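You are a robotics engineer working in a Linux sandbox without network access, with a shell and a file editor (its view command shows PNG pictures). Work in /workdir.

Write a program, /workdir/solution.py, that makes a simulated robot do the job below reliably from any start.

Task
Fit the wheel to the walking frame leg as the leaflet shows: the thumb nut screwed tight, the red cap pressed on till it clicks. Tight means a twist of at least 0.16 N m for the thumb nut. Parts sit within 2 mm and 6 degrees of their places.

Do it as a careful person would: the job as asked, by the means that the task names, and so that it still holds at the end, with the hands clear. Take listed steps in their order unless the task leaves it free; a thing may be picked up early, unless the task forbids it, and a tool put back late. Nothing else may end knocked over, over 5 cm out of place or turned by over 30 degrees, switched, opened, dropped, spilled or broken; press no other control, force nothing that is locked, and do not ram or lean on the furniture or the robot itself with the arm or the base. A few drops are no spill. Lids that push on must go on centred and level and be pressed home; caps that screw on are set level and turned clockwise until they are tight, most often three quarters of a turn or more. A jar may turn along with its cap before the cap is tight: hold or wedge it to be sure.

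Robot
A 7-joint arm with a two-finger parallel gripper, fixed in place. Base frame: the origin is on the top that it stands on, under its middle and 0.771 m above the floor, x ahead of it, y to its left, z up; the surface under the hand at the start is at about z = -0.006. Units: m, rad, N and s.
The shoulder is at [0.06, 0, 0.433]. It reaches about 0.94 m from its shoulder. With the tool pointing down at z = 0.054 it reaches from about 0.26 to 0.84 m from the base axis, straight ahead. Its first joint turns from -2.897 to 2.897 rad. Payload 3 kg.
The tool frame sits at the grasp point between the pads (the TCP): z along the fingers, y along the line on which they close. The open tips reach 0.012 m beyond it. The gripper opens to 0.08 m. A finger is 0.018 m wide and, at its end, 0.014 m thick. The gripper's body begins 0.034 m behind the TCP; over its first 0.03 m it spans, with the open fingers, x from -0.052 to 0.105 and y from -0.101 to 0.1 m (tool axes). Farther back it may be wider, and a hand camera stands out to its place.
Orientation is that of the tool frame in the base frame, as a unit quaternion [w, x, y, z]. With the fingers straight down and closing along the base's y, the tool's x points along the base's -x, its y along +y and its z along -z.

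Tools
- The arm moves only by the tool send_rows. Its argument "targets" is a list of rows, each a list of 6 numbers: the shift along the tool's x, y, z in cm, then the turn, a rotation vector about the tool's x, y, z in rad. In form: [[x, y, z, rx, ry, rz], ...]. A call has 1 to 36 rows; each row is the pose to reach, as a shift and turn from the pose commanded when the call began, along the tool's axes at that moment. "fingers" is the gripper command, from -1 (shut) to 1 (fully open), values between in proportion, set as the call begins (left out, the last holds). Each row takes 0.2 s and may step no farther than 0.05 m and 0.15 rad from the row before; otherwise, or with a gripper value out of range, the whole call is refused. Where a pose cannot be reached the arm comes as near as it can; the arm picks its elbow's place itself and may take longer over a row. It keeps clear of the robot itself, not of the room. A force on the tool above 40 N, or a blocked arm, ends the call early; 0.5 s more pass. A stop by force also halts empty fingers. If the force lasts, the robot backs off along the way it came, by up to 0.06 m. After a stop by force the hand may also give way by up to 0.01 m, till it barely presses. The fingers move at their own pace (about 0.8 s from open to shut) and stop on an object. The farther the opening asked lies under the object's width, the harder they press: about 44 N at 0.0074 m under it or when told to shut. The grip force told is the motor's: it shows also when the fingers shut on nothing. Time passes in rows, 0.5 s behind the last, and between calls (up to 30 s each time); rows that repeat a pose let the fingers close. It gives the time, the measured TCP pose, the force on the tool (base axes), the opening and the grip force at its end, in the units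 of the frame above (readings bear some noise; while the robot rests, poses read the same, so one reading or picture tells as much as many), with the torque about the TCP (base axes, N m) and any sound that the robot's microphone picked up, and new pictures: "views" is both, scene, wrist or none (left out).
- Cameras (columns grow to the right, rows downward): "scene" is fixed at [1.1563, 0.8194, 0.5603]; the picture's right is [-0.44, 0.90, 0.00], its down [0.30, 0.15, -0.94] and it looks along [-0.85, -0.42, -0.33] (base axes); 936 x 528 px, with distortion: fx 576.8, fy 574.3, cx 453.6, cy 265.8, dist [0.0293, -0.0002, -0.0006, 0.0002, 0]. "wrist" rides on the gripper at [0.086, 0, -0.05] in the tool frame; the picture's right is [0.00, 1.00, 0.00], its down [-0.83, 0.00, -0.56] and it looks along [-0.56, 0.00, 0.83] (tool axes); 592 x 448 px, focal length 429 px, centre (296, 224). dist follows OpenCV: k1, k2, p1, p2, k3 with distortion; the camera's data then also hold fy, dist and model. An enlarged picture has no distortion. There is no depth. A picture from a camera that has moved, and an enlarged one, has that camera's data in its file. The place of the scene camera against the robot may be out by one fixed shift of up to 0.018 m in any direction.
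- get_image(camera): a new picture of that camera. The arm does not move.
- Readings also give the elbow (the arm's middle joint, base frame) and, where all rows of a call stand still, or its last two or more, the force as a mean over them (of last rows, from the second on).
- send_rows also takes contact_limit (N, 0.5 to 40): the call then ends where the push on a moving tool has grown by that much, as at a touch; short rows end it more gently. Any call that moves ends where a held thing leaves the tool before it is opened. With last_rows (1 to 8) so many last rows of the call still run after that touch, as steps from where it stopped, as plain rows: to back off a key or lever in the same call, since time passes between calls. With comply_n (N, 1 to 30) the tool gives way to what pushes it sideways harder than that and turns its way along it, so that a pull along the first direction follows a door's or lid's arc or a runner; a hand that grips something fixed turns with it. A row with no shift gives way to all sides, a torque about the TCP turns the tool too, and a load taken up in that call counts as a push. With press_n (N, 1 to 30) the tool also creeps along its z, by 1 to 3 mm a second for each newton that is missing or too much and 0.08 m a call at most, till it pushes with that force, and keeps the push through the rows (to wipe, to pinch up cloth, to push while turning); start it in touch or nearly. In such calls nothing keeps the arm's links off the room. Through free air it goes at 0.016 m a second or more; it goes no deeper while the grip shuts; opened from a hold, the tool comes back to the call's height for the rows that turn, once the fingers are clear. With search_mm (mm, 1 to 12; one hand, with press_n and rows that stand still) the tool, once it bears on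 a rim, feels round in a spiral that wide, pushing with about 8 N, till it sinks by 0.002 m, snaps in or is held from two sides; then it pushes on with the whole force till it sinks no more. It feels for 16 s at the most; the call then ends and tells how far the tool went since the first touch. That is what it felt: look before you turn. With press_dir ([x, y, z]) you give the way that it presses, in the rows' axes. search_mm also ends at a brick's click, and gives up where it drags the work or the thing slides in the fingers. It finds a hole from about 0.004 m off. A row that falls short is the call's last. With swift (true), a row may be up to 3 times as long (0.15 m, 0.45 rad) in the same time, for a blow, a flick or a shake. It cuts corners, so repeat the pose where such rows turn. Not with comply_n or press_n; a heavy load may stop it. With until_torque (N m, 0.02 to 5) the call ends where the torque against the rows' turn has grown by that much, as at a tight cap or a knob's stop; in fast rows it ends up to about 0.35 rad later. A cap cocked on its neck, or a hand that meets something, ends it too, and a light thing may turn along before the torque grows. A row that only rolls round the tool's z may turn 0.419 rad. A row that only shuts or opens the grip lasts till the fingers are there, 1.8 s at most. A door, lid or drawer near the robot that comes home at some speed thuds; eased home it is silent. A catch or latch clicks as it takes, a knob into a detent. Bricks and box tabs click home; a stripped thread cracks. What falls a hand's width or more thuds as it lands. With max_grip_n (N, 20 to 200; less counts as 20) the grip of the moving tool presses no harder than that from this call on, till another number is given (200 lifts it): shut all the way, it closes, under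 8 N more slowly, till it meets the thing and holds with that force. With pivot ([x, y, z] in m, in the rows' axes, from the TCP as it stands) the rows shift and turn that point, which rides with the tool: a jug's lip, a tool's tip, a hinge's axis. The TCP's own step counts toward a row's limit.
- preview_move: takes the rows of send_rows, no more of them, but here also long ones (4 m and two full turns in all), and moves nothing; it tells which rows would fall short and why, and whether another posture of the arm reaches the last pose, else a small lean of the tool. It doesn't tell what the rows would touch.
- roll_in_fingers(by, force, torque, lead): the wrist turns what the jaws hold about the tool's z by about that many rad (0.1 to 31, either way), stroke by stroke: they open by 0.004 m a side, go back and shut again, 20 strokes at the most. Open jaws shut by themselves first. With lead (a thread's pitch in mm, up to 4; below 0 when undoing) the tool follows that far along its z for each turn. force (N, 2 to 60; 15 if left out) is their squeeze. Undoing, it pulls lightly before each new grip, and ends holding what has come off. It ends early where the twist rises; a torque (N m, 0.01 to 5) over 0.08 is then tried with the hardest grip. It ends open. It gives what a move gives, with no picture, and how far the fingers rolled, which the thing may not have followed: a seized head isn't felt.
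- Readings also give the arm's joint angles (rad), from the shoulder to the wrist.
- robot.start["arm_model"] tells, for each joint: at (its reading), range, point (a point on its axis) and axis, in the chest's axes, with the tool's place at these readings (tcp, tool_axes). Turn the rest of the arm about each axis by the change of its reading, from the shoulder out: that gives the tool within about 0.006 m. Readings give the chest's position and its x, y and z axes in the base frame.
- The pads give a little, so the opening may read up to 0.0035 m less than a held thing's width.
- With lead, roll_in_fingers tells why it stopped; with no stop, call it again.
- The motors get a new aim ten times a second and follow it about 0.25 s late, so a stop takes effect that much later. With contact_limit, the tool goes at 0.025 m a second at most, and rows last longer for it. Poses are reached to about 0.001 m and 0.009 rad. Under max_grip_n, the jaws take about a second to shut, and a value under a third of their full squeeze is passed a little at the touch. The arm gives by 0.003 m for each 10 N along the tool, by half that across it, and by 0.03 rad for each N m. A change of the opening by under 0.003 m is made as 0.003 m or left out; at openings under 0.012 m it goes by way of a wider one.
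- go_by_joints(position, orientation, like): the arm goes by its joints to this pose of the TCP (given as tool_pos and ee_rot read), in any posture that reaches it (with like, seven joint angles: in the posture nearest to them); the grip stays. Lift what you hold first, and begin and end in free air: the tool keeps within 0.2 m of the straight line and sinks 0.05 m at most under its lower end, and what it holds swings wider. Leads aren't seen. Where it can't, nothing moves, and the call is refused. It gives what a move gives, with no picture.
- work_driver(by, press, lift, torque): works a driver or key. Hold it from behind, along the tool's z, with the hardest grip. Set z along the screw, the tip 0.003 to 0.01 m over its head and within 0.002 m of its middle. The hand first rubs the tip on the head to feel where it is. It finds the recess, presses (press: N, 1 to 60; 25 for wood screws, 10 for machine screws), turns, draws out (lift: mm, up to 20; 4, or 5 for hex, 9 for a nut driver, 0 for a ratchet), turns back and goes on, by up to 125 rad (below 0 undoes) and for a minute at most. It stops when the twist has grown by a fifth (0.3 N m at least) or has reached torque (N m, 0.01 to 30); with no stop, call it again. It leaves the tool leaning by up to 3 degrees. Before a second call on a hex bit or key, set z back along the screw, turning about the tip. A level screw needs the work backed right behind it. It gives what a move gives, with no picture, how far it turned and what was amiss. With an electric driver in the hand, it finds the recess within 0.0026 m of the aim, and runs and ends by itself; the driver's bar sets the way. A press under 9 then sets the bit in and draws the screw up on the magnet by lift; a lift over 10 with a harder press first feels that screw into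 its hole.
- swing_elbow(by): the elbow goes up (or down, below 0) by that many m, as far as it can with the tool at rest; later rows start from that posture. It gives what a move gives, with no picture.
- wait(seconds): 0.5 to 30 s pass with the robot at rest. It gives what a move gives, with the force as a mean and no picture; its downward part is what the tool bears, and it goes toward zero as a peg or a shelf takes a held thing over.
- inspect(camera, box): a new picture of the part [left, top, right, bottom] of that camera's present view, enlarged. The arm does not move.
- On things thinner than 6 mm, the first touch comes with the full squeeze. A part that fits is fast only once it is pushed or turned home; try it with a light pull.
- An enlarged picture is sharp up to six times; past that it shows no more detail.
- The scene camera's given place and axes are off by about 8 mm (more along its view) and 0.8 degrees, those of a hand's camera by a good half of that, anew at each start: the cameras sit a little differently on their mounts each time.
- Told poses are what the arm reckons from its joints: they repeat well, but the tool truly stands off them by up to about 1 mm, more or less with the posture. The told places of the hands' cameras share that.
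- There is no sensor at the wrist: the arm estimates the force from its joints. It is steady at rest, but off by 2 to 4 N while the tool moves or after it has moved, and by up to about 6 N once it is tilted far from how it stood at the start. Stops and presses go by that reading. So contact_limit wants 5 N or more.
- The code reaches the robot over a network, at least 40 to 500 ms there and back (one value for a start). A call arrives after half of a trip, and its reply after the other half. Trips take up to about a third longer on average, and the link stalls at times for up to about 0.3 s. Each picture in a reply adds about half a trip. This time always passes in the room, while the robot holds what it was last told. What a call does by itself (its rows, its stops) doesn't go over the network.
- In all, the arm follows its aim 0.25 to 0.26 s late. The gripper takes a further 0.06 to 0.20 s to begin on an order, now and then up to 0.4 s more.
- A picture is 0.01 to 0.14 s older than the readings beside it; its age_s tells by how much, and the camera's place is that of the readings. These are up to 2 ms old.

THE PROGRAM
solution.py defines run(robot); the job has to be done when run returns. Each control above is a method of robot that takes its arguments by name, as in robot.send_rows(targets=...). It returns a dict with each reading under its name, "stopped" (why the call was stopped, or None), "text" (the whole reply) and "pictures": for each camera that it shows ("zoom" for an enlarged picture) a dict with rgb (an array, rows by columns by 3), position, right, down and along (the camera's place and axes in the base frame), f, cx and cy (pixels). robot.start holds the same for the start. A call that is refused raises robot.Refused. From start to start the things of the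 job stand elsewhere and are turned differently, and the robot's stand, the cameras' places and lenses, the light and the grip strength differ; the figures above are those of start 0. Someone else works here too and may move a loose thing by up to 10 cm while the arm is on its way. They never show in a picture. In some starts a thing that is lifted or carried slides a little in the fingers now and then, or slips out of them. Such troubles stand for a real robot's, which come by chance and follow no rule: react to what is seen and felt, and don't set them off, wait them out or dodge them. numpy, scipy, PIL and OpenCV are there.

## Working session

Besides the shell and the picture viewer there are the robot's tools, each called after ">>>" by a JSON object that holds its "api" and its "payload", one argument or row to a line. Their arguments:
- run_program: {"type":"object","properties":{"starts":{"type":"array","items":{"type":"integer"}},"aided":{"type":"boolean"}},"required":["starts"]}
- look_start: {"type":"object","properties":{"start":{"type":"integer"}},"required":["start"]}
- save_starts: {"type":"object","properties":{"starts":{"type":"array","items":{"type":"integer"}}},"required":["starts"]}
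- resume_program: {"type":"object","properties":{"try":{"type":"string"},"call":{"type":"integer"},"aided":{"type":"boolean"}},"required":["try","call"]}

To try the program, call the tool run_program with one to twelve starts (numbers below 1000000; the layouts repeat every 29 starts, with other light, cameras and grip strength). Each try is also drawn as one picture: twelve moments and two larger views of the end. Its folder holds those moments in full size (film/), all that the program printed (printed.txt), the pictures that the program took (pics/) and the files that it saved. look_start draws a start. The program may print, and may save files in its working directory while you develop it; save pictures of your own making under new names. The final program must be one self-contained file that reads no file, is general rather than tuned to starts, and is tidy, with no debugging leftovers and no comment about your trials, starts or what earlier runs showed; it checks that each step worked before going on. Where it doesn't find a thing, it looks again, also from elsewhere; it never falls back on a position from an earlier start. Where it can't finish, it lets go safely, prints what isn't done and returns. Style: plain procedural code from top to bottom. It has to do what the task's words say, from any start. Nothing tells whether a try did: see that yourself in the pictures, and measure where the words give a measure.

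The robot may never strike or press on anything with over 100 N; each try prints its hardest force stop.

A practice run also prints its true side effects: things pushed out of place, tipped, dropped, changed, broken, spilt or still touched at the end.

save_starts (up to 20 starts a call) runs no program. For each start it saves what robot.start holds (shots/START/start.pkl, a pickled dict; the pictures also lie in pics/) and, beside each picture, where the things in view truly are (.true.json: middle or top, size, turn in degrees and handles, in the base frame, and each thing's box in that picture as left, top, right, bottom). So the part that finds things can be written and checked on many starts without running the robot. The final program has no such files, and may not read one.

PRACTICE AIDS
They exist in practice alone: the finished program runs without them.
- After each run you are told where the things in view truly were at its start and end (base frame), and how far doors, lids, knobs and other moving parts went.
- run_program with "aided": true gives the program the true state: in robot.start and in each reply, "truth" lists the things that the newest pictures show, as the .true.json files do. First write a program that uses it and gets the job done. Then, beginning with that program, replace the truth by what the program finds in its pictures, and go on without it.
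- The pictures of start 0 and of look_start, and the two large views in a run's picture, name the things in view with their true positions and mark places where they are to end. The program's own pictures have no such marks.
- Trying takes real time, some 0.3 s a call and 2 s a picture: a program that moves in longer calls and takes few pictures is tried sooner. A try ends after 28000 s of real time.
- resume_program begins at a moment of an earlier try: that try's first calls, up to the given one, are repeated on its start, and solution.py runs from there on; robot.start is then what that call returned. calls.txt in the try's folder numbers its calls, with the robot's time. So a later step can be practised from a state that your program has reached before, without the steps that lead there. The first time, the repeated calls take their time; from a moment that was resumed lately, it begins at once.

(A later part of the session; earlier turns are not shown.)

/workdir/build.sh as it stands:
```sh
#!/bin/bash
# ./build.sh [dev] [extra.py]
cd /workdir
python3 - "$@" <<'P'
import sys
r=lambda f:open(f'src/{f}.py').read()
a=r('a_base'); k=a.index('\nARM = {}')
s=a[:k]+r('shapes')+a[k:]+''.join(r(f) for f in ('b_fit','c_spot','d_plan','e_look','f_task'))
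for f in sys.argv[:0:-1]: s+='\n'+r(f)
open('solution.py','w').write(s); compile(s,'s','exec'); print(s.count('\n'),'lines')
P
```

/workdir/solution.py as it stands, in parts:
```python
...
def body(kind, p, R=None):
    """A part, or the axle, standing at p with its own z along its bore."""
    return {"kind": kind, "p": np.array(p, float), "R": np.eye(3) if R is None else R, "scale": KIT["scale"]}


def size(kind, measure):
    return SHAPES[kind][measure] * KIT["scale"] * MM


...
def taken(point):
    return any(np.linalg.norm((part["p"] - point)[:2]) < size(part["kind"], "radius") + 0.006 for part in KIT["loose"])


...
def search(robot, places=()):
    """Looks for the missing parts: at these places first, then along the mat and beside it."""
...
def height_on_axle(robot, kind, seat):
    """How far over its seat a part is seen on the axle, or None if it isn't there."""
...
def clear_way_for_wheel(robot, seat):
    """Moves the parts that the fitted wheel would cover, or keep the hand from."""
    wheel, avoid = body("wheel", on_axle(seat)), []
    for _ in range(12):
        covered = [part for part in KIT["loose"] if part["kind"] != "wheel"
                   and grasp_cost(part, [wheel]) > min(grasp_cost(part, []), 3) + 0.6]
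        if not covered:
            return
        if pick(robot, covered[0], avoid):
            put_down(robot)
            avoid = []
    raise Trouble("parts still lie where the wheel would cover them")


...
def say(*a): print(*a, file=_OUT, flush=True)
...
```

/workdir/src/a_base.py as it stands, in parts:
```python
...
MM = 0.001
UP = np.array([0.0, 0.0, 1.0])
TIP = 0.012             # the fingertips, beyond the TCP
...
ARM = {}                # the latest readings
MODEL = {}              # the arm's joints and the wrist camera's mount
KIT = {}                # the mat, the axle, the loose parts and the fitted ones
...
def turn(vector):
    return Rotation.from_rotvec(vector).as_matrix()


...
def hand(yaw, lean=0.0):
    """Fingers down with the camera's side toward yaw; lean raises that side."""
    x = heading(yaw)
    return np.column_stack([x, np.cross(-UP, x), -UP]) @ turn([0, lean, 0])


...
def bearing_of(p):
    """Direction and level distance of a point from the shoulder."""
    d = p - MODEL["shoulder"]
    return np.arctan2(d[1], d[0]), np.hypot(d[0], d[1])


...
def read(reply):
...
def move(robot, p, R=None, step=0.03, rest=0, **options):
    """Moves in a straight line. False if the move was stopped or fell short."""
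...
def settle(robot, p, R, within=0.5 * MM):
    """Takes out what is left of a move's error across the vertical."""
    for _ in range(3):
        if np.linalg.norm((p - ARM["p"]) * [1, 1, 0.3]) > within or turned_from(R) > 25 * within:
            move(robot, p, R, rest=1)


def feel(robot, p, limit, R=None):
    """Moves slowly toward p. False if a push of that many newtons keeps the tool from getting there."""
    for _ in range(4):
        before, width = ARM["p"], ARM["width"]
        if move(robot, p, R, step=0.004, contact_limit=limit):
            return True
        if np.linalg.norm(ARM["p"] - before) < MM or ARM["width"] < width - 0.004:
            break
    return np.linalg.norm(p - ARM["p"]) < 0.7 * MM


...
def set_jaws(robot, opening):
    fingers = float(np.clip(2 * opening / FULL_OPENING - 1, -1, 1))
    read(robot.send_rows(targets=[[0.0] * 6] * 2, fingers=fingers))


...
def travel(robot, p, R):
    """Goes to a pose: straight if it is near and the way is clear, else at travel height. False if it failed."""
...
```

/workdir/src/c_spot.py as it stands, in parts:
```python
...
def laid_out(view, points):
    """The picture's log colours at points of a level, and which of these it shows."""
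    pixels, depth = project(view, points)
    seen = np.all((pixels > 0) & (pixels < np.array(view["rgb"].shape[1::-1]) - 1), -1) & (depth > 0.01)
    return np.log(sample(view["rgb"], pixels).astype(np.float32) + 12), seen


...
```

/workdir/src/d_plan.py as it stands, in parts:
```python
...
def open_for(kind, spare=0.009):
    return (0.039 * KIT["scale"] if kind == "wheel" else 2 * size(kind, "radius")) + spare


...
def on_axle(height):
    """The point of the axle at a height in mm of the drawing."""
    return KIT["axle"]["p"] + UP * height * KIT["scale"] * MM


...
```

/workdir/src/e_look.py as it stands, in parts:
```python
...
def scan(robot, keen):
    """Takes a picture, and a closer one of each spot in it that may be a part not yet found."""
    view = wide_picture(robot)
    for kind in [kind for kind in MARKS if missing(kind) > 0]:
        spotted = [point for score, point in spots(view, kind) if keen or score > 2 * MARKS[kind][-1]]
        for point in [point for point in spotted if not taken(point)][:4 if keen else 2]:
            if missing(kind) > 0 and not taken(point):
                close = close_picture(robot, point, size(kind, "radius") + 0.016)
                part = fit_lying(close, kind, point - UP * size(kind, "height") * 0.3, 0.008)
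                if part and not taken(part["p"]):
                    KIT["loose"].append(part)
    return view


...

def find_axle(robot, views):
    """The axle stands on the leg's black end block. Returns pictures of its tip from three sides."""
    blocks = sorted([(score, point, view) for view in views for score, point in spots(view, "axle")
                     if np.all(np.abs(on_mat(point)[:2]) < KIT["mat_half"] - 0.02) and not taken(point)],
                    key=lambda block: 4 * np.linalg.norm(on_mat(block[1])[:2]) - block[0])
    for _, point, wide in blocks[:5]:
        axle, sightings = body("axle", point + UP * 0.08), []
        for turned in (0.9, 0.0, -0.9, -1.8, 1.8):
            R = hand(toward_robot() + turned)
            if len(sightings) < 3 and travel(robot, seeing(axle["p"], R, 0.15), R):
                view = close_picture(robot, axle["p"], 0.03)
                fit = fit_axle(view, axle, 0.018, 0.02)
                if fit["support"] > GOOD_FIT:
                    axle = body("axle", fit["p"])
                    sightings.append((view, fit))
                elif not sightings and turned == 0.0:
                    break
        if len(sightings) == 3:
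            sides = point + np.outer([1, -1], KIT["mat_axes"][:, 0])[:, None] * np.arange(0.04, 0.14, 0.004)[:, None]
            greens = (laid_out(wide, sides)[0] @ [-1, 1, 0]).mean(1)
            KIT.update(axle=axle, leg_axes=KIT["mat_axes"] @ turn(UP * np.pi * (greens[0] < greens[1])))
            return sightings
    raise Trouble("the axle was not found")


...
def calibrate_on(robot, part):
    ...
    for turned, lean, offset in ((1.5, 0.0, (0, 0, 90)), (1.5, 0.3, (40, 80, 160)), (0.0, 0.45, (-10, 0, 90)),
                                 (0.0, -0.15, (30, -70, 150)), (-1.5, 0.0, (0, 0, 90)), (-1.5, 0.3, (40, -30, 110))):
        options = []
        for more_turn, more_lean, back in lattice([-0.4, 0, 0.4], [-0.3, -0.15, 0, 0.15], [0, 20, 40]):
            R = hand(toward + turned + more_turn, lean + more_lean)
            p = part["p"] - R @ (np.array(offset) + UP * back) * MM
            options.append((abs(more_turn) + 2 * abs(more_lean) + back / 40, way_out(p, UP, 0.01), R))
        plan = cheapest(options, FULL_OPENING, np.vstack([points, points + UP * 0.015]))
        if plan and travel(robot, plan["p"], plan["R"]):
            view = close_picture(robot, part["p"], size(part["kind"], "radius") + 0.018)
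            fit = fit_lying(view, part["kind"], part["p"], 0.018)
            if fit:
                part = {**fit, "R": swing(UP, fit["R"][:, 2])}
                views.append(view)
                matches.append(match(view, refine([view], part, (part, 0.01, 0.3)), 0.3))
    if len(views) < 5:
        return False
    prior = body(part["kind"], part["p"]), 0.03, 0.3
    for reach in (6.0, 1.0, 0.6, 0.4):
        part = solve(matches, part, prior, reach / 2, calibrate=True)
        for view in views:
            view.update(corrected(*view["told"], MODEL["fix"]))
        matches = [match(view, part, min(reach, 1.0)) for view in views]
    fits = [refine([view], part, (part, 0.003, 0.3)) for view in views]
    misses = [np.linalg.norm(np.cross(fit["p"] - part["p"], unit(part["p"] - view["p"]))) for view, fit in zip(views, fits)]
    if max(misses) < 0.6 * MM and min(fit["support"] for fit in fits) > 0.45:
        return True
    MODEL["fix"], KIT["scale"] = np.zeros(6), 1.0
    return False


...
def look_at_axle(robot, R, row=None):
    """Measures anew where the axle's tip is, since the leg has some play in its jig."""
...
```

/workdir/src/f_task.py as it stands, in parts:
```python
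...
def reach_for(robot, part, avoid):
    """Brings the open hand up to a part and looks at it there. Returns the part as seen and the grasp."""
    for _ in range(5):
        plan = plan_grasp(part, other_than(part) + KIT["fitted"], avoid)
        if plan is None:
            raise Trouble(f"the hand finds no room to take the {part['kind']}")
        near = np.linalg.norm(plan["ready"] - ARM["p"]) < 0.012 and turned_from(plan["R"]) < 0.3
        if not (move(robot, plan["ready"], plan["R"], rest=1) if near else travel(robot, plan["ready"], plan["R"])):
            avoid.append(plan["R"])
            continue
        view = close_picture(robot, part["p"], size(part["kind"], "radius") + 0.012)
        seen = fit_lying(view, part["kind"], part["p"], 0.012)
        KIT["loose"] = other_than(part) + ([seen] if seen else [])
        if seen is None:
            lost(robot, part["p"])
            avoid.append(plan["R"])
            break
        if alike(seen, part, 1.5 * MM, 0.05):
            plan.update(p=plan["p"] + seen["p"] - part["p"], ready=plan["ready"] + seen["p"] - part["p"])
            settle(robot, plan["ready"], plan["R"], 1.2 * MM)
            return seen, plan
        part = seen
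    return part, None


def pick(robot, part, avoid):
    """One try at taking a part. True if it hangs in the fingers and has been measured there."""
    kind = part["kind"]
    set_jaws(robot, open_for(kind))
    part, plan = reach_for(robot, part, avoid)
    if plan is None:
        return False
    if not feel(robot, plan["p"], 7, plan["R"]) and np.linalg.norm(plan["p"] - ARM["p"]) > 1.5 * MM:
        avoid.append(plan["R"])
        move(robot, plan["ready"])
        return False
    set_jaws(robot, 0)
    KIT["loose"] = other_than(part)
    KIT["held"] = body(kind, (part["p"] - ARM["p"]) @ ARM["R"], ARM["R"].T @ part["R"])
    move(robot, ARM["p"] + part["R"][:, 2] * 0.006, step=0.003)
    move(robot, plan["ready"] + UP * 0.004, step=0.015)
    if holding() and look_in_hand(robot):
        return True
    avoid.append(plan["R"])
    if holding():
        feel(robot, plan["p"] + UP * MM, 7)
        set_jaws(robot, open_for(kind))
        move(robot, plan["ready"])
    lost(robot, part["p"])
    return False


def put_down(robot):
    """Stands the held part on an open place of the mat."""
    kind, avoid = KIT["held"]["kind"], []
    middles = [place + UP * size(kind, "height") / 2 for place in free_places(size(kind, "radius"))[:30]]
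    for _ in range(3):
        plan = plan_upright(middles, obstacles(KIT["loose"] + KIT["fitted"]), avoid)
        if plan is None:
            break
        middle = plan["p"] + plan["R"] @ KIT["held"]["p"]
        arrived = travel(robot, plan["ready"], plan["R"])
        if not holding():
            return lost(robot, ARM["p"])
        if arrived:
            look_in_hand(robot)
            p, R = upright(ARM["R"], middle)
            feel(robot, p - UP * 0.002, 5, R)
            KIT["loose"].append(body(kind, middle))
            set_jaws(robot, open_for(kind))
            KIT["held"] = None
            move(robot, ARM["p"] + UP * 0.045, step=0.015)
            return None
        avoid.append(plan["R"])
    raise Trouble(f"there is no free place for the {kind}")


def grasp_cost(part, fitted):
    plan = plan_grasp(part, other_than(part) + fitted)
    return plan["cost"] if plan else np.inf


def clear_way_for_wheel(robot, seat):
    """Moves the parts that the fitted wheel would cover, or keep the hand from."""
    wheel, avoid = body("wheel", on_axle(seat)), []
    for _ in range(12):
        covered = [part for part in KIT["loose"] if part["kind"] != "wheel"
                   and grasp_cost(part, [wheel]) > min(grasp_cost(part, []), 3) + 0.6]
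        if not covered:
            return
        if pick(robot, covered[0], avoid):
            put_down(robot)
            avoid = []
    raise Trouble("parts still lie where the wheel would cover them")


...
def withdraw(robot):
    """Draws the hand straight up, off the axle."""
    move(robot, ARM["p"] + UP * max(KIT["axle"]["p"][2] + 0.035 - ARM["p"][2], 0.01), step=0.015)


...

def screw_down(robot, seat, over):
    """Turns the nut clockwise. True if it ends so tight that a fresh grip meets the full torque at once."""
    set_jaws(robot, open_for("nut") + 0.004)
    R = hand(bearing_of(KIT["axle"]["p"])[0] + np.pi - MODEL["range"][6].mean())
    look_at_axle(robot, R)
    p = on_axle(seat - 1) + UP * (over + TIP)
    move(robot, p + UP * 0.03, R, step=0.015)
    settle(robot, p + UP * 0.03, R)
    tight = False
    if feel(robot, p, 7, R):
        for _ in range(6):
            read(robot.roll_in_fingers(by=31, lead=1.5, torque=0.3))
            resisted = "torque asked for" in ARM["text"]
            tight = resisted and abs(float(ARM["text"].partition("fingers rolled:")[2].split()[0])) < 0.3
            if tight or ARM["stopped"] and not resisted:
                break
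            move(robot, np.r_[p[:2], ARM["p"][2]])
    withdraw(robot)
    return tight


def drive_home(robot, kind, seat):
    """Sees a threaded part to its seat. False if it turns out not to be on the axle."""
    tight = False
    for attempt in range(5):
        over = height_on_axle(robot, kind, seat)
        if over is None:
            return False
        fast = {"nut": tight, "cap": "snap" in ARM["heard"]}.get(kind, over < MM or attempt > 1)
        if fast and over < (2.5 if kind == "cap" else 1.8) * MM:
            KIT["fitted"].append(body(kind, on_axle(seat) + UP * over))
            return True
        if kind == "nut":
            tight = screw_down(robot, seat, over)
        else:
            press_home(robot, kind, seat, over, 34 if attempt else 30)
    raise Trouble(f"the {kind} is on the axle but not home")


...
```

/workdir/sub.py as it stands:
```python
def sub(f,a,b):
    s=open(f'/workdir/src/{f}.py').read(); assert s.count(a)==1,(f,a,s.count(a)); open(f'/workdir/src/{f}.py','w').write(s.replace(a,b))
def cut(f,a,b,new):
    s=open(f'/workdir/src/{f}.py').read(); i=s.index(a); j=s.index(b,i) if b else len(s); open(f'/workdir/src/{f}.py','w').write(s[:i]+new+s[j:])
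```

```bash
cd /workdir && cat > /tmp/e.py <<'E'
exec(open('/workdir/sub.py').read())
# leg direction
sub('e_look','''    blocks = sorted([(score, point, view) for view in views''','''    blocks = sorted([(score, point) for view in views''')
sub('e_look','for _, point, wide in blocks[:5]:','for _, point in blocks[:5]:')
cut('e_look','''            sides = point + np.outer''','''            return sightings''','''            both_ways = [KIT["mat_axes"], KIT["mat_axes"] @ turn(UP * np.pi)]
            KIT.update(axle=axle, leg_axes=min(both_ways, key=lambda axes: greenness(views, point, -axes[:, 0])))
''')
sub('e_look','''def find_axle(robot, views):''','''def greenness(views, point, direction):
    """How much a strip from this point on looks like bare mat, rather than like the leg."""
    strips = [laid_out(view, point + np.arange(0.04, 0.2, 0.002)[None, :, None] * direction) for view in views]
    greens = np.concatenate([colours[seen] @ [-1, 1, 0] for colours, seen in strips])
    return np.median(greens) if len(greens) else 0.0


def find_axle(robot, views):''')
# still pictures for calibration
sub('e_look','''        if plan and travel(robot, plan["p"], plan["R"]):
''','''        if plan and travel(robot, plan["p"], plan["R"]):
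            read(robot.wait(seconds=0.5))
''')
sub('e_look','max(misses) < 0.6 * MM','max(misses) < 0.8 * MM')
# far fits do not tell a tilt
sub('e_look','''                    KIT["loose"].append(part)
    return view''','''                    KIT["loose"].append({**part, "R": np.eye(3)})
    return view''')
# gentler touch
sub('a_base','def feel(robot, p, limit, R=None):','def feel(robot, p, limit, R=None, step=0.004):')
sub('a_base','if move(robot, p, R, step=0.004, contact_limit=limit):','if move(robot, p, R, step=step, contact_limit=limit):')
sub('f_task','''            feel(robot, p - UP * 0.002, 5, R)
''','''            if feel(robot, p + UP * 0.004, 5, R):
                move(robot, p - UP * 1.5 * MM, R, step=MM, contact_limit=5)
''')
# opening from the plan
sub('f_task','''        near = np.linalg.norm(plan["ready"] - ARM["p"]) < 0.012''','''        if abs(ARM["width"] - plan["opening"]) > 2 * MM:
            set_jaws(robot, plan["opening"])
        near = np.linalg.norm(plan["ready"] - ARM["p"]) < 0.012''')
sub('f_task','''    set_jaws(robot, open_for(kind))
    part, plan = reach_for''','''    part, plan = reach_for''')
sub('f_task','''        set_jaws(robot, open_for(kind))
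        move(robot, plan["ready"])''','''        set_jaws(robot, plan["opening"])
        move(robot, plan["ready"])''')
sub('f_task','''                   and grasp_cost(part, [wheel]) > min(grasp_cost(part, []), 3) + 0.6]''','''                   and grasp_cost(part, [wheel]) > grasp_cost(part, []) + 0.6]''')
cut('f_task','def screw_down','def drive_home','''def screw_down(robot, seat):
    """Turns the nut clockwise. True if it meets the full torque, and a fresh grip meets it again at once."""
    set_jaws(robot, open_for("nut", 0.013))
    R = hand(bearing_of(KIT["axle"]["p"])[0] + np.pi - MODEL["range"][6].mean())
    look_at_axle(robot, R)
    p = on_axle(seat - 2) + UP * TIP
    move(robot, p + UP * 0.04, R, step=0.015)
    settle(robot, p + UP * 0.04, R)
    tight = resisted = False
    for _ in range(8):
        if tight or not feel(robot, p, 7):
            break
        read(robot.roll_in_fingers(by=20, lead=1.5, torque=0.3))
        rolled = float(ARM["text"].partition("fingers rolled:")[2].split()[0])
        before, resisted = resisted, "torque asked for" in ARM["text"]
        tight = before and resisted and abs(rolled) < 0.3
        if ARM["stopped"] and not resisted:
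            break
    withdraw(robot)
    return tight


''')
sub('f_task','screw_down(robot, seat, over)','screw_down(robot, seat)')
E
python3 /tmp/e.py; grep -n "def feel" -A10 src/a_base.py
```

```text
170:def feel(robot, p, limit, R=None, step=0.004):
171-    """Moves slowly toward p. False if a push of that many newtons keeps the tool from getting there."""
172-    for _ in range(4):
173-        before, width = ARM["p"], ARM["width"]
174-        if move(robot, p, R, step=step, contact_limit=limit):
175-            return True
176-        if np.linalg.norm(ARM["p"] - before) < MM or ARM["width"] < width - 0.004:
177-            break
178-    return np.linalg.norm(p - ARM["p"]) < 0.7 * MM
179-
180-
```

```bash
cd /workdir && cat > /tmp/e.py <<'E'
exec(open('/workdir/sub.py').read())
sub('a_base','def feel(robot, p, limit, R=None, step=0.004):','def feel(robot, p, limit, R=None):')
sub('a_base','if move(robot, p, R, step=step, contact_limit=limit):','if move(robot, p, R, step=0.004, contact_limit=limit):')
sub('e_look','''    return any(np.linalg.norm((part["p"] - point)[:2]) < size(part["kind"], "radius") + 0.006 for part in KIT["loose"])''',
'''    """Whether a known part is at this place already."""
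    return any(np.linalg.norm((part["p"] - point)[:2]) < size(part["kind"], "radius") + 0.006
               for part in KIT["loose"] + KIT["fitted"][:2])''')
sub('f_task','''    wheel, avoid = body("wheel", on_axle(seat)), []
''','''    wheel, avoid = body("wheel", on_axle(seat)), []
    KIT["loose"] = []
    search(robot)
''')
sub('f_task','"""Moves the parts that the fitted wheel would cover, or keep the hand from."""','"""Sees where the parts lie now, and moves those that the fitted wheel would keep the hand from."""')
E
python3 /tmp/e.py
cat > src/x_probe.py <<'E'
_fit_part = fit_part
def _yaw(robot):
    T = robot.get_image(camera='wrist').get('truth') or []
    return [(t['name'], t['yaw']) for t in T if t['name'] in ('thumb nut', 'walking frame leg')]
def fit_part(robot, kind, seat, early):
    if kind == 'spacer':
        say('PROBE absent', height_on_axle(robot, kind, seat))
    _fit_part(robot, kind, seat, early)
    if kind == 'nut':
        R = hand(bearing_of(KIT["axle"]["p"])[0] + np.pi - MODEL["range"][6].mean())
        look_at_axle(robot, R)
        p = on_axle(seat - 2) + UP * TIP
        move(robot, p + UP * 0.04, R, step=0.015); settle(robot, p + UP * 0.04, R); feel(robot, p, 7, R)
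        y0 = _yaw(robot); set_jaws(robot, 0); read(robot.wait(seconds=1)); m0 = ARM['twist']; ms = []
        for _ in range(25):
            read(robot.send_rows(targets=[[0, 0, 0, 0, 0, 0.012]] * 3)); ms.append(round(ARM['twist'] - m0, 2))
            if abs(ms[-1]) > 0.3: break
        m1 = ARM['twist']; set_jaws(robot, 0.045); read(robot.wait(seconds=1))
        say('PROBE torque', ms, 'carried', m1 - ARM['twist'], y0, _yaw(robot))
        withdraw(robot)
E
./build.sh x_probe dev; tail -5 solution.py
```

```text
1467 lines
            read(robot.send_rows(targets=[[0, 0, 0, 0, 0, 0.012]] * 3)); ms.append(round(ARM['twist'] - m0, 2))
            if abs(ms[-1]) > 0.3: break
        m1 = ARM['twist']; set_jaws(robot, 0.045); read(robot.wait(seconds=1))
        say('PROBE torque', ms, 'carried', m1 - ARM['twist'], y0, _yaw(robot))
        withdraw(robot)
```

>>> {"api": "run_program", "payload": {
  "starts": [6,9,15,2,12,13,14,16],
  "aided": true
}}

```text
start 6: the program ran to its end; ended at 607 s after 360 calls; force stops 0; side effects: none; picture: runs/015_start6/film.png
truly, at the start (base frame, m): walking frame leg middle [0.29, 0.121, 0.051], turned 13.0 degrees; axle spacer middle [0.384, 0.054, 0.003], turned -106.0 degrees; ball bearing middle [0.291, -0.035, -0.002], turned -9.0 degrees; frame wheel middle [0.712, 0.14, 0.014], turned -22.0 degrees; ball bearing middle [0.34, -0.015, 0.0], turned -57.0 degrees; thick washer middle [0.53, 0.076, 0.007], turned 13.0 degrees; thumb nut middle [0.567, 0.251, 0.005], turned -1.0 degrees; axle cap middle [0.583, 0.185, 0.005], turned 112.0 degrees; crusher lever middle [0.397, 0.341, 0.138], turned to 80.0 degrees (shut 0.0, open 80.0); wheel jig middle [0.423, 0.119, 0.007], turned 13.0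 degrees; tablet crusher middle [0.469, 0.358, 0.027], turned 103.0 degrees; tablet middle [0.658, 0.321, 0.0], turned 103.0 degrees; tablet middle [0.648, 0.359, 0.0], turned 103.0 degrees; tablet middle [0.701, 0.331, 0.0], turned 103.0 degrees; tablet counting tray middle [0.697, 0.35, -0.001], turned 13.0 degrees; sunday lid middle [0.587, 0.446, 0.017], turned to -0.0 degrees (shut 0.0, open 115.0)
truly, at the end (base frame, m): walking frame leg middle [0.288, 0.12, 0.051], turned 13.0 degrees; ball bearing middle [0.414, 0.15, 0.071], turned 10.0 degrees; frame wheel middle [0.414, 0.15, 0.056], turned -22.0 degrees; thumb nut middle [0.414, 0.15, 0.087], turned -37.0 degrees; axle cap middle [0.414, 0.15, 0.103], turned 111.0 degrees; crusher lever middle [0.397, 0.341, 0.138], turned to 80.0 degrees (shut 0.0, open 80.0); wheel jig middle [0.423, 0.119, 0.007], turned 13.0 degrees; tablet crusher middle [0.469, 0.358, 0.027], turned 103.0 degrees; right hearing aid middle [0.291, 0.387, 0.003], turned 13.0 degrees; hearing aid dish middle [0.268, 0.382, 0.001], turned 13.0 degrees; tablet middle [0.658, 0.321, 0.0], turned 103.0 degrees; tablet middle [0.648, 0.359, 0.0], turned 103.0 degrees; comb middle [0.128, 0.276, -0.004], turned 11.0 degrees; sunday lid middle [0.587, 0.446, 0.017], turned to -0.0 degrees (shut 0.0, open 115.0); tablet middle [0.701, 0.331, 0.0], turned 103.0 degrees; rechargeable battery middle [0.354, 0.495, 0.019], turned 103.0 degrees
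truly, parts that move: crusher lever turns from 0 (shut) to 80 (open) degrees: 80 at the start, 80 to 80 on the way, 80 at the end; sunday lid turns from 0 (shut) to 115 (open) degrees: -0 at the start, -0 to -0 on the way, -0 at the end; top hearing drawer slides from 0 (shut) to 380 (open) mm: 0 at the start, 0 to 0 on the way, 0 at the end; top tablet drawer slides from 0 (shut) to 380 (open) mm: 0 at the start, 0 to 0 on the way, 0 at the end
Done: the wheel is fitted, the nut is tight and the cap has clicked on.

start 9: the program ran to its end; ended at 787 s after 379 calls; force stops 0; side effects: none; picture: runs/015_start9/film.png
truly, at the start (base frame, m): walking frame leg middle [0.061, 0.393, 0.052], turned 75.0 degrees; axle spacer middle [0.21, 0.491, 0.004], turned 3.0 degrees; ball bearing middle [0.145, 0.339, 0.002], turned 75.0 degrees; frame wheel middle [0.208, 0.755, 0.015], turned -90.0 degrees; ball bearing middle [0.193, 0.323, 0.0], turned 4.0 degrees; thick washer middle [0.215, 0.586, 0.008], turned 75.0 degrees; thumb nut middle [0.131, 0.644, 0.006], turned 155.0 degrees; axle cap middle [0.114, 0.561, 0.005], turned -55.0 degrees
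truly, at the end (base frame, m): walking frame leg middle [0.061, 0.393, 0.052], turned 75.0 degrees; frame wheel middle [0.095, 0.519, 0.057], turned -90.0 degrees; ball bearing middle [0.095, 0.519, 0.072], turned -120.0 degrees; thumb nut middle [0.095, 0.519, 0.088], turned -69.0 degrees; axle cap middle [0.095, 0.519, 0.104], turned -99.0 degrees; crusher lever middle [-0.082, 0.593, 0.138], turned to 80.0 degrees (shut 0.0, open 80.0); wheel jig middle [0.126, 0.511, 0.008], turned 75.0 degrees; tablet crusher middle [-0.063, 0.664, 0.027], turned 165.0 degrees; right hearing aid middle [-0.173, 0.521, 0.003], turned 75.0 degrees; hearing aid dish middle [-0.179, 0.498, 0.001], turned 75.0 degrees; left hearing aid middle [-0.185, 0.476, 0.003], turned 75.0 degrees; comb middle [-0.152, 0.326, -0.003], turned 73.0 degrees; tablet middle [0.059, 0.813, 0.001], turned 165.0 degrees; tablet middle [0.02, 0.823, 0.001], turned 165.0 degrees; rechargeable battery middle [-0.238, 0.627, 0.019], turned 165.0 degrees; sunday lid middle [-0.085, 0.81, 0.018], turned to -0.0 degrees (shut 0.0, open 115.0)
truly, parts that move: crusher lever turns from 0 (shut) to 80 (open) degrees: 80 at the start, 80 to 80 on the way, 80 at the end; top hearing drawer slides from 0 (shut) to 380 (open) mm: 52.5 at the start, 52.5 to 52.5 on the way, 52.5 at the end; top tablet drawer slides from 0 (shut) to 380 (open) mm: 0 at the start, 0 to 0 on the way, 0 at the end; sunday lid turns from 0 (shut) to 115 (open) degrees: -0 at the start, -0 to -0 on the way, -0 at the end
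Done: the wheel is fitted, the nut is tight and the cap has clicked on.

start 15: the program ran to its end; ended at 203 s after 186 calls; force stops 0; side effects: none; picture: runs/015_start15/film.png
truly, at the start (base frame, m): walking frame leg middle [0.183, 0.309, 0.055], turned 45.0 degrees; axle spacer middle [0.144, 0.419, 0.001], turned -64.0 degrees; ball bearing middle [0.295, 0.193, -0.001], turned -33.0 degrees; frame wheel middle [0.49, 0.588, 0.017], turned 43.0 degrees; ball bearing middle [0.182, 0.167, 0.003], turned 45.0 degrees; thick washer middle [0.421, 0.402, 0.009], turned 45.0 degrees; thumb nut middle [0.354, 0.448, 0.007], turned -44.0 degrees; axle cap middle [0.459, 0.464, 0.006], turned -99.0 degrees; crusher lever middle [0.164, 0.556, 0.139], turned to 80.0 degrees (shut 0.0, open 80.0); left hearing aid middle [0.016, 0.506, 0.004], turned 45.0 degrees; hearing aid dish middle [0.032, 0.522, 0.002], turned 45.0 degrees; tablet crusher middle [0.215, 0.608, 0.028], turned 135.0 degrees; wheel jig middle [0.303, 0.381, 0.009], turned 45.0 degrees; rechargeable battery middle [0.045, 0.663, 0.02], turned 135.0 degrees; comb middle [-0.031, 0.359, -0.003], turned 43.0 degrees; rechargeable battery middle [0.066, 0.685, 0.02], turned 135.0 degrees
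truly, at the end (base frame, m): walking frame leg middle [0.182, 0.308, 0.055], turned 45.0 degrees; axle spacer middle [0.278, 0.404, 0.034], turned -62.0 degrees; ball bearing middle [0.278, 0.403, 0.044], turned -13.0 degrees; frame wheel middle [0.49, 0.588, 0.017], turned 43.0 degrees; ball bearing middle [0.182, 0.167, 0.003], turned 45.0 degrees; thick washer middle [0.421, 0.402, 0.009], turned 45.0 degrees; thumb nut middle [0.354, 0.448, 0.007], turned -44.0 degrees; axle cap middle [0.459, 0.464, 0.006], turned -99.0 degrees; crusher lever middle [0.164, 0.556, 0.139], turned to 80.0 degrees (shut 0.0, open 80.0); tablet middle [0.395, 0.676, 0.002], turned 135.0 degrees; tablet middle [0.367, 0.704, 0.002], turned 135.0 degrees; tablet middle [0.427, 0.708, 0.002], turned 135.0 degrees; tablet counting tray middle [0.413, 0.722, 0.0], turned 45.0 degrees; tablet middle [0.398, 0.736, 0.002], turned 135.0 degrees; tablet middle [0.458, 0.74, 0.002], turned 135.0 degrees; sunday lid middle [0.269, 0.746, 0.018], turned to -0.0 degrees (shut 0.0, open 115.0)
truly, parts that move: crusher lever turns from 0 (shut) to 80 (open) degrees: 80 at the start, 80 to 80 on the way, 80 at the end; top hearing drawer slides from 0 (shut) to 380 (open) mm: 65 at the start, 65 to 65 on the way, 65 at the end; sunday lid turns from 0 (shut) to 115 (open) degrees: -0 at the start, -0 to -0 on the way, -0 at the end; top tablet drawer slides from 0 (shut) to 380 (open) mm: 0 at the start, 0 to 0 on the way, 0 at the end; ultraviolet sanitiser start button slides from 0 (shut) to 3 (open) mm: -0 at the start, -0 to -0 on the way, -0 at the end
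Not done: not found: bearing. Still to fit: wheel, bearing, washer, nut, cap.

start 2: the program ran to its end; ended at 560 s after 333 calls; force stops 0; side effects: none; picture: runs/015_start2/film.png
truly, at the start (base frame, m): walking frame leg middle [0.03, 0.406, 0.05], turned 75.0 degrees; axle spacer middle [0.154, 0.519, 0.001], turned -173.0 degrees; ball bearing middle [0.116, 0.35, -0.001], turned 75.0 degrees; frame wheel middle [0.219, 0.793, 0.013], turned -23.0 degrees; ball bearing middle [0.154, 0.327, -0.001], turned 108.0 degrees; thick washer middle [0.187, 0.603, 0.005], turned 75.0 degrees; thumb nut middle [0.145, 0.68, 0.003], turned 6.0 degrees; axle cap middle [0.047, 0.718, 0.002], turned -152.0 degrees; wheel jig middle [0.096, 0.526, 0.005], turned 75.0 degrees
truly, at the end (base frame, m): walking frame leg middle [0.03, 0.405, 0.05], turned 75.0 degrees; frame wheel middle [0.064, 0.534, 0.055], turned -22.0 degrees; ball bearing middle [0.063, 0.534, 0.071], turned 120.0 degrees; thumb nut middle [0.064, 0.534, 0.087], turned -30.0 degrees; axle cap middle [0.064, 0.534, 0.104], turned -152.0 degrees; crusher lever middle [-0.112, 0.608, 0.135], turned to 80.0 degrees (shut 0.0, open 80.0); wheel jig middle [0.096, 0.526, 0.005], turned 75.0 degrees; tablet crusher middle [-0.094, 0.679, 0.024], turned 165.0 degrees; right hearing aid middle [-0.203, 0.535, 0.0], turned 75.0 degrees; hearing aid dish middle [-0.209, 0.512, -0.002], turned 75.0 degrees; left hearing aid middle [-0.215, 0.49, 0.0], turned 75.0 degrees; tablet middle [0.028, 0.828, -0.002], turned 165.0 degrees; comb middle [-0.181, 0.34, -0.006], turned 73.0 degrees; tablet middle [-0.011, 0.838, -0.002], turned 165.0 degrees; sunday lid middle [-0.116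, 0.825, 0.015], turned to -0.0 degrees (shut 0.0, open 115.0); rechargeable battery middle [-0.269, 0.641, 0.016], turned 165.0 degrees
truly, parts that move: crusher lever turns from 0 (shut) to 80 (open) degrees: 80 at the start, 80 to 80 on the way, 80 at the end; sunday lid turns from 0 (shut) to 115 (open) degrees: -0 at the start, -0 to -0 on the way, -0 at the end; top hearing drawer slides from 0 (shut) to 380 (open) mm: 0 at the start, 0 to 0 on the way, 0 at the end; top tablet drawer slides from 0 (shut) to 380 (open) mm: 0 at the start, 0 to 0 on the way, 0 at the end
Done: the wheel is fitted, the nut is tight and the cap has clicked on.

start 12: the program ran to its end; ended at 260 s after 212 calls; force stops 0; side effects: none; picture: runs/015_start12/film.png
truly, at the start (base frame, m): walking frame leg middle [0.15, 0.343, 0.05], turned 54.0 degrees; axle spacer middle [0.111, 0.475, -0.004], turned 53.0 degrees; ball bearing middle [0.237, 0.238, -0.002], turned -63.0 degrees; frame wheel middle [0.4, 0.602, 0.012], turned -114.0 degrees; ball bearing middle [0.17, 0.204, -0.002], turned 54.0 degrees; thick washer middle [0.37, 0.47, 0.004], turned 54.0 degrees; thumb nut middle [0.328, 0.493, 0.002], turned -49.0 degrees; axle cap middle [0.233, 0.554, 0.002], turned -113.0 degrees; crusher lever middle [0.093, 0.584, 0.134], turned to 80.0 degrees (shut 0.0, open 80.0); wheel jig middle [0.257, 0.431, 0.004], turned 54.0 degrees
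truly, at the end (base frame, m): walking frame leg middle [0.155, 0.351, 0.062], turned 54.0 degrees; axle spacer middle [0.234, 0.461, 0.053], turned 24.0 degrees; ball bearing middle [0.241, 0.312, -0.002], turned 37.0 degrees; frame wheel middle [0.4, 0.602, 0.012], turned -114.0 degrees; ball bearing middle [0.17, 0.204, -0.002], turned 54.0 degrees; thick washer middle [0.37, 0.47, 0.004], turned 54.0 degrees; thumb nut middle [0.328, 0.493, 0.002], turned -49.0 degrees; axle cap middle [0.233, 0.554, 0.002], turned -113.0 degrees; wheel jig middle [0.257, 0.431, 0.004], turned 54.0 degrees; crusher lever middle [0.096, 0.596, 0.134], turned to 79.7 degrees (shut 0.0, open 80.0); comb middle [-0.07, 0.36, -0.007], turned 52.0 degrees; left hearing aid middle [-0.045, 0.512, -0.001], turned 54.0 degrees; right hearing aid middle [-0.018, 0.55, -0.001], turned 54.0 degrees; tablet crusher middle [0.14, 0.655, 0.023], turned 144.0 degrees; hearing aid dish middle [-0.032, 0.531, -0.003], turned 54.0 degrees; rechargeable battery middle [0.32, 0.385, -0.211], turned -60.0 degrees
truly, parts that move: crusher lever turns from 0 (shut) to 80 (open) degrees: 80 at the start, 79.7 to 80 on the way, 79.7 at the end; top hearing drawer slides from 0 (shut) to 380 (open) mm: 54.3 at the start, 54.3 to 54.3 on the way, 54.3 at the end; sunday lid turns from 0 (shut) to 115 (open) degrees: -0 at the start, -0 to -0 on the way, -0 at the end; top tablet drawer slides from 0 (shut) to 380 (open) mm: 0 at the start, 0 to 0 on the way, 0 at the end
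Not done: the axle's tip was not seen. Still to fit: bearing, wheel, bearing, washer, nut, cap.

start 13: the program ran to its end; ended at 668 s after 379 calls; force stops 0; side effects: none; picture: runs/015_start13/film.png
truly, at the start (base frame, m): walking frame leg middle [0.317, 0.045, 0.048], turned -2.0 degrees; axle spacer middle [0.462, -0.041, 0.001], turned 59.0 degrees; ball bearing middle [0.288, -0.097, -0.003], turned -27.0 degrees; frame wheel middle [0.732, -0.004, 0.012], turned -116.0 degrees; ball bearing middle [0.242, -0.077, -0.001], turned 93.0 degrees; thick washer middle [0.534, -0.061, 0.005], turned -2.0 degrees; thumb nut middle [0.593, -0.094, 0.003], turned 72.0 degrees; axle cap middle [0.552, -0.024, 0.002], turned -141.0 degrees; wheel jig middle [0.443, 0.007, 0.005], turned -2.0 degrees
truly, at the end (base frame, m): walking frame leg middle [0.316, 0.045, 0.048], turned -2.0 degrees; frame wheel middle [0.444, 0.04, 0.053], turned -117.0 degrees; ball bearing middle [0.444, 0.039, 0.068], turned 92.0 degrees; thumb nut middle [0.444, 0.04, 0.083], turned -108.0 degrees; axle cap middle [0.444, 0.04, 0.099], turned -138.0 degrees; crusher lever middle [0.478, 0.228, 0.136], turned to 80.0 degrees (shut 0.0, open 80.0); wheel jig middle [0.443, 0.007, 0.005], turned -2.0 degrees; tablet crusher middle [0.552, 0.225, 0.025], turned 88.0 degrees; right hearing aid middle [0.388, 0.302, 0.001], turned -2.0 degrees; hearing aid dish middle [0.365, 0.302, -0.001], turned -2.0 degrees; left hearing aid middle [0.342, 0.303, 0.001], turned -2.0 degrees; tablet middle [0.724, 0.138, -0.002], turned 88.0 degrees; comb middle [0.202, 0.239, -0.006], turned -4.0 degrees; tablet middle [0.725, 0.178, -0.002], turned 88.0 degrees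; sunday lid middle [0.69, 0.278, 0.015], turned to -0.0 degrees (shut 0.0, open 115.0); rechargeable battery middle [0.478, 0.388, 0.017], turned 88.0 degrees
truly, parts that move: crusher lever turns from 0 (shut) to 80 (open) degrees: 80 at the start, 80 to 80 on the way, 80 at the end; sunday lid turns from 0 (shut) to 115 (open) degrees: -0 at the start, -0 to -0 on the way, -0 at the end; top hearing drawer slides from 0 (shut) to 380 (open) mm: 0 at the start, 0 to 0 on the way, 0 at the end; top tablet drawer slides from 0 (shut) to 380 (open) mm: 0 at the start, 0 to 0 on the way, 0 at the end
Done: the wheel is fitted, the nut is tight and the cap has clicked on.

start 14: the program ran to its end; ended at 755 s after 394 calls; force stops 0; side effects: none; picture: runs/015_start14/film.png
truly, at the start (base frame, m): walking frame leg middle [0.381, 0.035, 0.052], turned -4.0 degrees; axle spacer middle [0.46, -0.062, 0.005], turned -57.0 degrees; ball bearing middle [0.288, -0.104, 0.001], turned -147.0 degrees; frame wheel middle [0.726, -0.003, 0.016], turned -4.0 degrees; ball bearing middle [0.362, -0.109, 0.001], turned -73.0 degrees; thick washer middle [0.595, -0.078, 0.008], turned -4.0 degrees; thumb nut middle [0.675, -0.108, 0.007], turned 21.0 degrees; axle cap middle [0.528, -0.077, 0.006], turned 18.0 degrees
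truly, at the end (base frame, m): walking frame leg middle [0.377, 0.035, 0.052], turned -4.0 degrees; ball bearing middle [0.504, 0.026, 0.072], turned -124.0 degrees; frame wheel middle [0.505, 0.026, 0.057], turned -4.0 degrees; thumb nut middle [0.505, 0.026, 0.088], turned 114.0 degrees; axle cap middle [0.505, 0.026, 0.103], turned 22.0 degrees; crusher lever middle [0.548, 0.213, 0.139], turned to 80.0 degrees (shut 0.0, open 80.0); wheel jig middle [0.506, -0.006, 0.008], turned -4.0 degrees; tablet crusher middle [0.621, 0.208, 0.028], turned 86.0 degrees; right hearing aid middle [0.46, 0.289, 0.004], turned -4.0 degrees; hearing aid dish middle [0.436, 0.291, 0.002], turned -4.0 degrees; left hearing aid middle [0.414, 0.293, 0.004], turned -4.0 degrees; tablet middle [0.79, 0.116, 0.002], turned 86.0 degrees; tablet middle [0.793, 0.156, 0.002], turned 86.0 degrees; comb middle [0.272, 0.232, -0.002], turned -6.0 degrees; sunday lid middle [0.761, 0.257, 0.019], turned to -0.0 degrees (shut 0.0, open 115.0); tablet middle [0.835, 0.113, 0.002], turned 86.0 degrees
truly, parts that move: crusher lever turns from 0 (shut) to 80 (open) degrees: 80 at the start, 80 to 80 on the way, 80 at the end; top hearing drawer slides from 0 (shut) to 380 (open) mm: 0 at the start, 0 to 0 on the way, 0 at the end; top tablet drawer slides from 0 (shut) to 380 (open) mm: 0 at the start, 0 to 0 on the way, 0 at the end; sunday lid turns from 0 (shut) to 115 (open) degrees: -0 at the start, -0 to -0 on the way, -0 at the end
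Done: the wheel is fitted, the nut is tight and the cap has clicked on.

start 16: the program ran to its end; ended at 202 s after 183 calls; force stops 0; side effects: none; picture: runs/015_start16/film.png
truly, at the start (base frame, m): walking frame leg middle [0.056, 0.487, 0.049], turned 75.0 degrees; axle spacer middle [0.186, 0.529, 0.001], turned -90.0 degrees; ball bearing middle [0.162, 0.462, -0.001], turned 55.0 degrees; frame wheel middle [0.188, 0.815, 0.012], turned 143.0 degrees; ball bearing middle [0.123, 0.369, -0.001], turned 75.0 degrees; thick washer middle [0.209, 0.679, 0.005], turned 75.0 degrees; thumb nut middle [0.152, 0.692, 0.003], turned 158.0 degrees; axle cap middle [0.166, 0.637, 0.003], turned -162.0 degrees; crusher lever middle [-0.087, 0.686, 0.136], turned to 80.0 degrees (shut 0.0, open 80.0); comb middle [-0.157, 0.419, -0.006], turned 73.0 degrees; wheel jig middle [0.121, 0.604, 0.005], turned 75.0 degrees; hearing aid dish middle [-0.185, 0.591, -0.001], turned 75.0 degrees; toothbrush middle [-0.238, 0.429, 0.0], turned 79.0 degrees; tablet crusher middle [-0.069, 0.757, 0.025], turned 165.0 degrees; blue face flannel middle [-0.173, 0.227, -0.003], its own corners [[-0.121, 0.306, -0.005], [-0.122, 0.304, 0.0], [-0.152, 0.139, 0.0], [-0.148, 0.139, -0.005]], 56% lying open; ultraviolet sanitiser start button middle [-0.352, 0.501, 0.05], slid to -0.0 (shut 0.0, open 0.003)
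truly, at the end (base frame, m): walking frame leg middle [0.056, 0.487, 0.049], turned 75.0 degrees; axle spacer middle [0.089, 0.613, 0.029], turned -91.0 degrees; ball bearing middle [0.089, 0.613, 0.039], turned 58.0 degrees; frame wheel middle [0.189, 0.815, 0.012], turned 143.0 degrees; ball bearing middle [0.123, 0.369, -0.001], turned 75.0 degrees; thick washer middle [0.209, 0.679, 0.005], turned 75.0 degrees; thumb nut middle [0.152, 0.692, 0.003], turned 158.0 degrees; axle cap middle [0.166, 0.637, 0.003], turned -162.0 degrees; crusher lever middle [-0.087, 0.686, 0.136], turned to 80.0 degrees (shut 0.0, open 80.0); tablet crusher middle [-0.069, 0.757, 0.025], turned 165.0 degrees; sunday lid middle [-0.091, 0.904, 0.015], turned to -0.0 degrees (shut 0.0, open 115.0); monday lid middle [-0.084, 0.931, 0.015], turned to -0.0 degrees (shut 0.0, open 115.0); tablet middle [0.015, 0.917, -0.002], turned 165.0 degrees; tablet middle [0.053, 0.906, -0.002], turned 165.0 degrees; tuesday lid middle [-0.076, 0.958, 0.015], turned to -0.0 degrees (shut 0.0, open 115.0); tablet middle [0.026, 0.96, -0.002], turned 165.0 degrees
truly, parts that move: crusher lever turns from 0 (shut) to 80 (open) degrees: 80 at the start, 80 to 80 on the way, 80 at the end; ultraviolet sanitiser start button slides from 0 (shut) to 3 (open) mm: -0 at the start, -0 to -0 on the way, -0 at the end; sunday lid turns from 0 (shut) to 115 (open) degrees: -0 at the start, -0 to -0 on the way, -0 at the end; top hearing drawer slides from 0 (shut) to 380 (open) mm: 37 at the start, 37 to 37 on the way, 37 at the end; top tablet drawer slides from 0 (shut) to 380 (open) mm: 0 at the start, 0 to 0 on the way, 0 at the end; monday lid turns from 0 (shut) to 115 (open) degrees: -0 at the start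, -0 to -0 on the way, -0 at the end; tuesday lid turns from 0 (shut) to 115 (open) degrees: -0 at the start, -0 to -0 on the way, -0 at the end
Not done: not found: bearing. Still to fit: wheel, bearing, washer, nut, cap.
```

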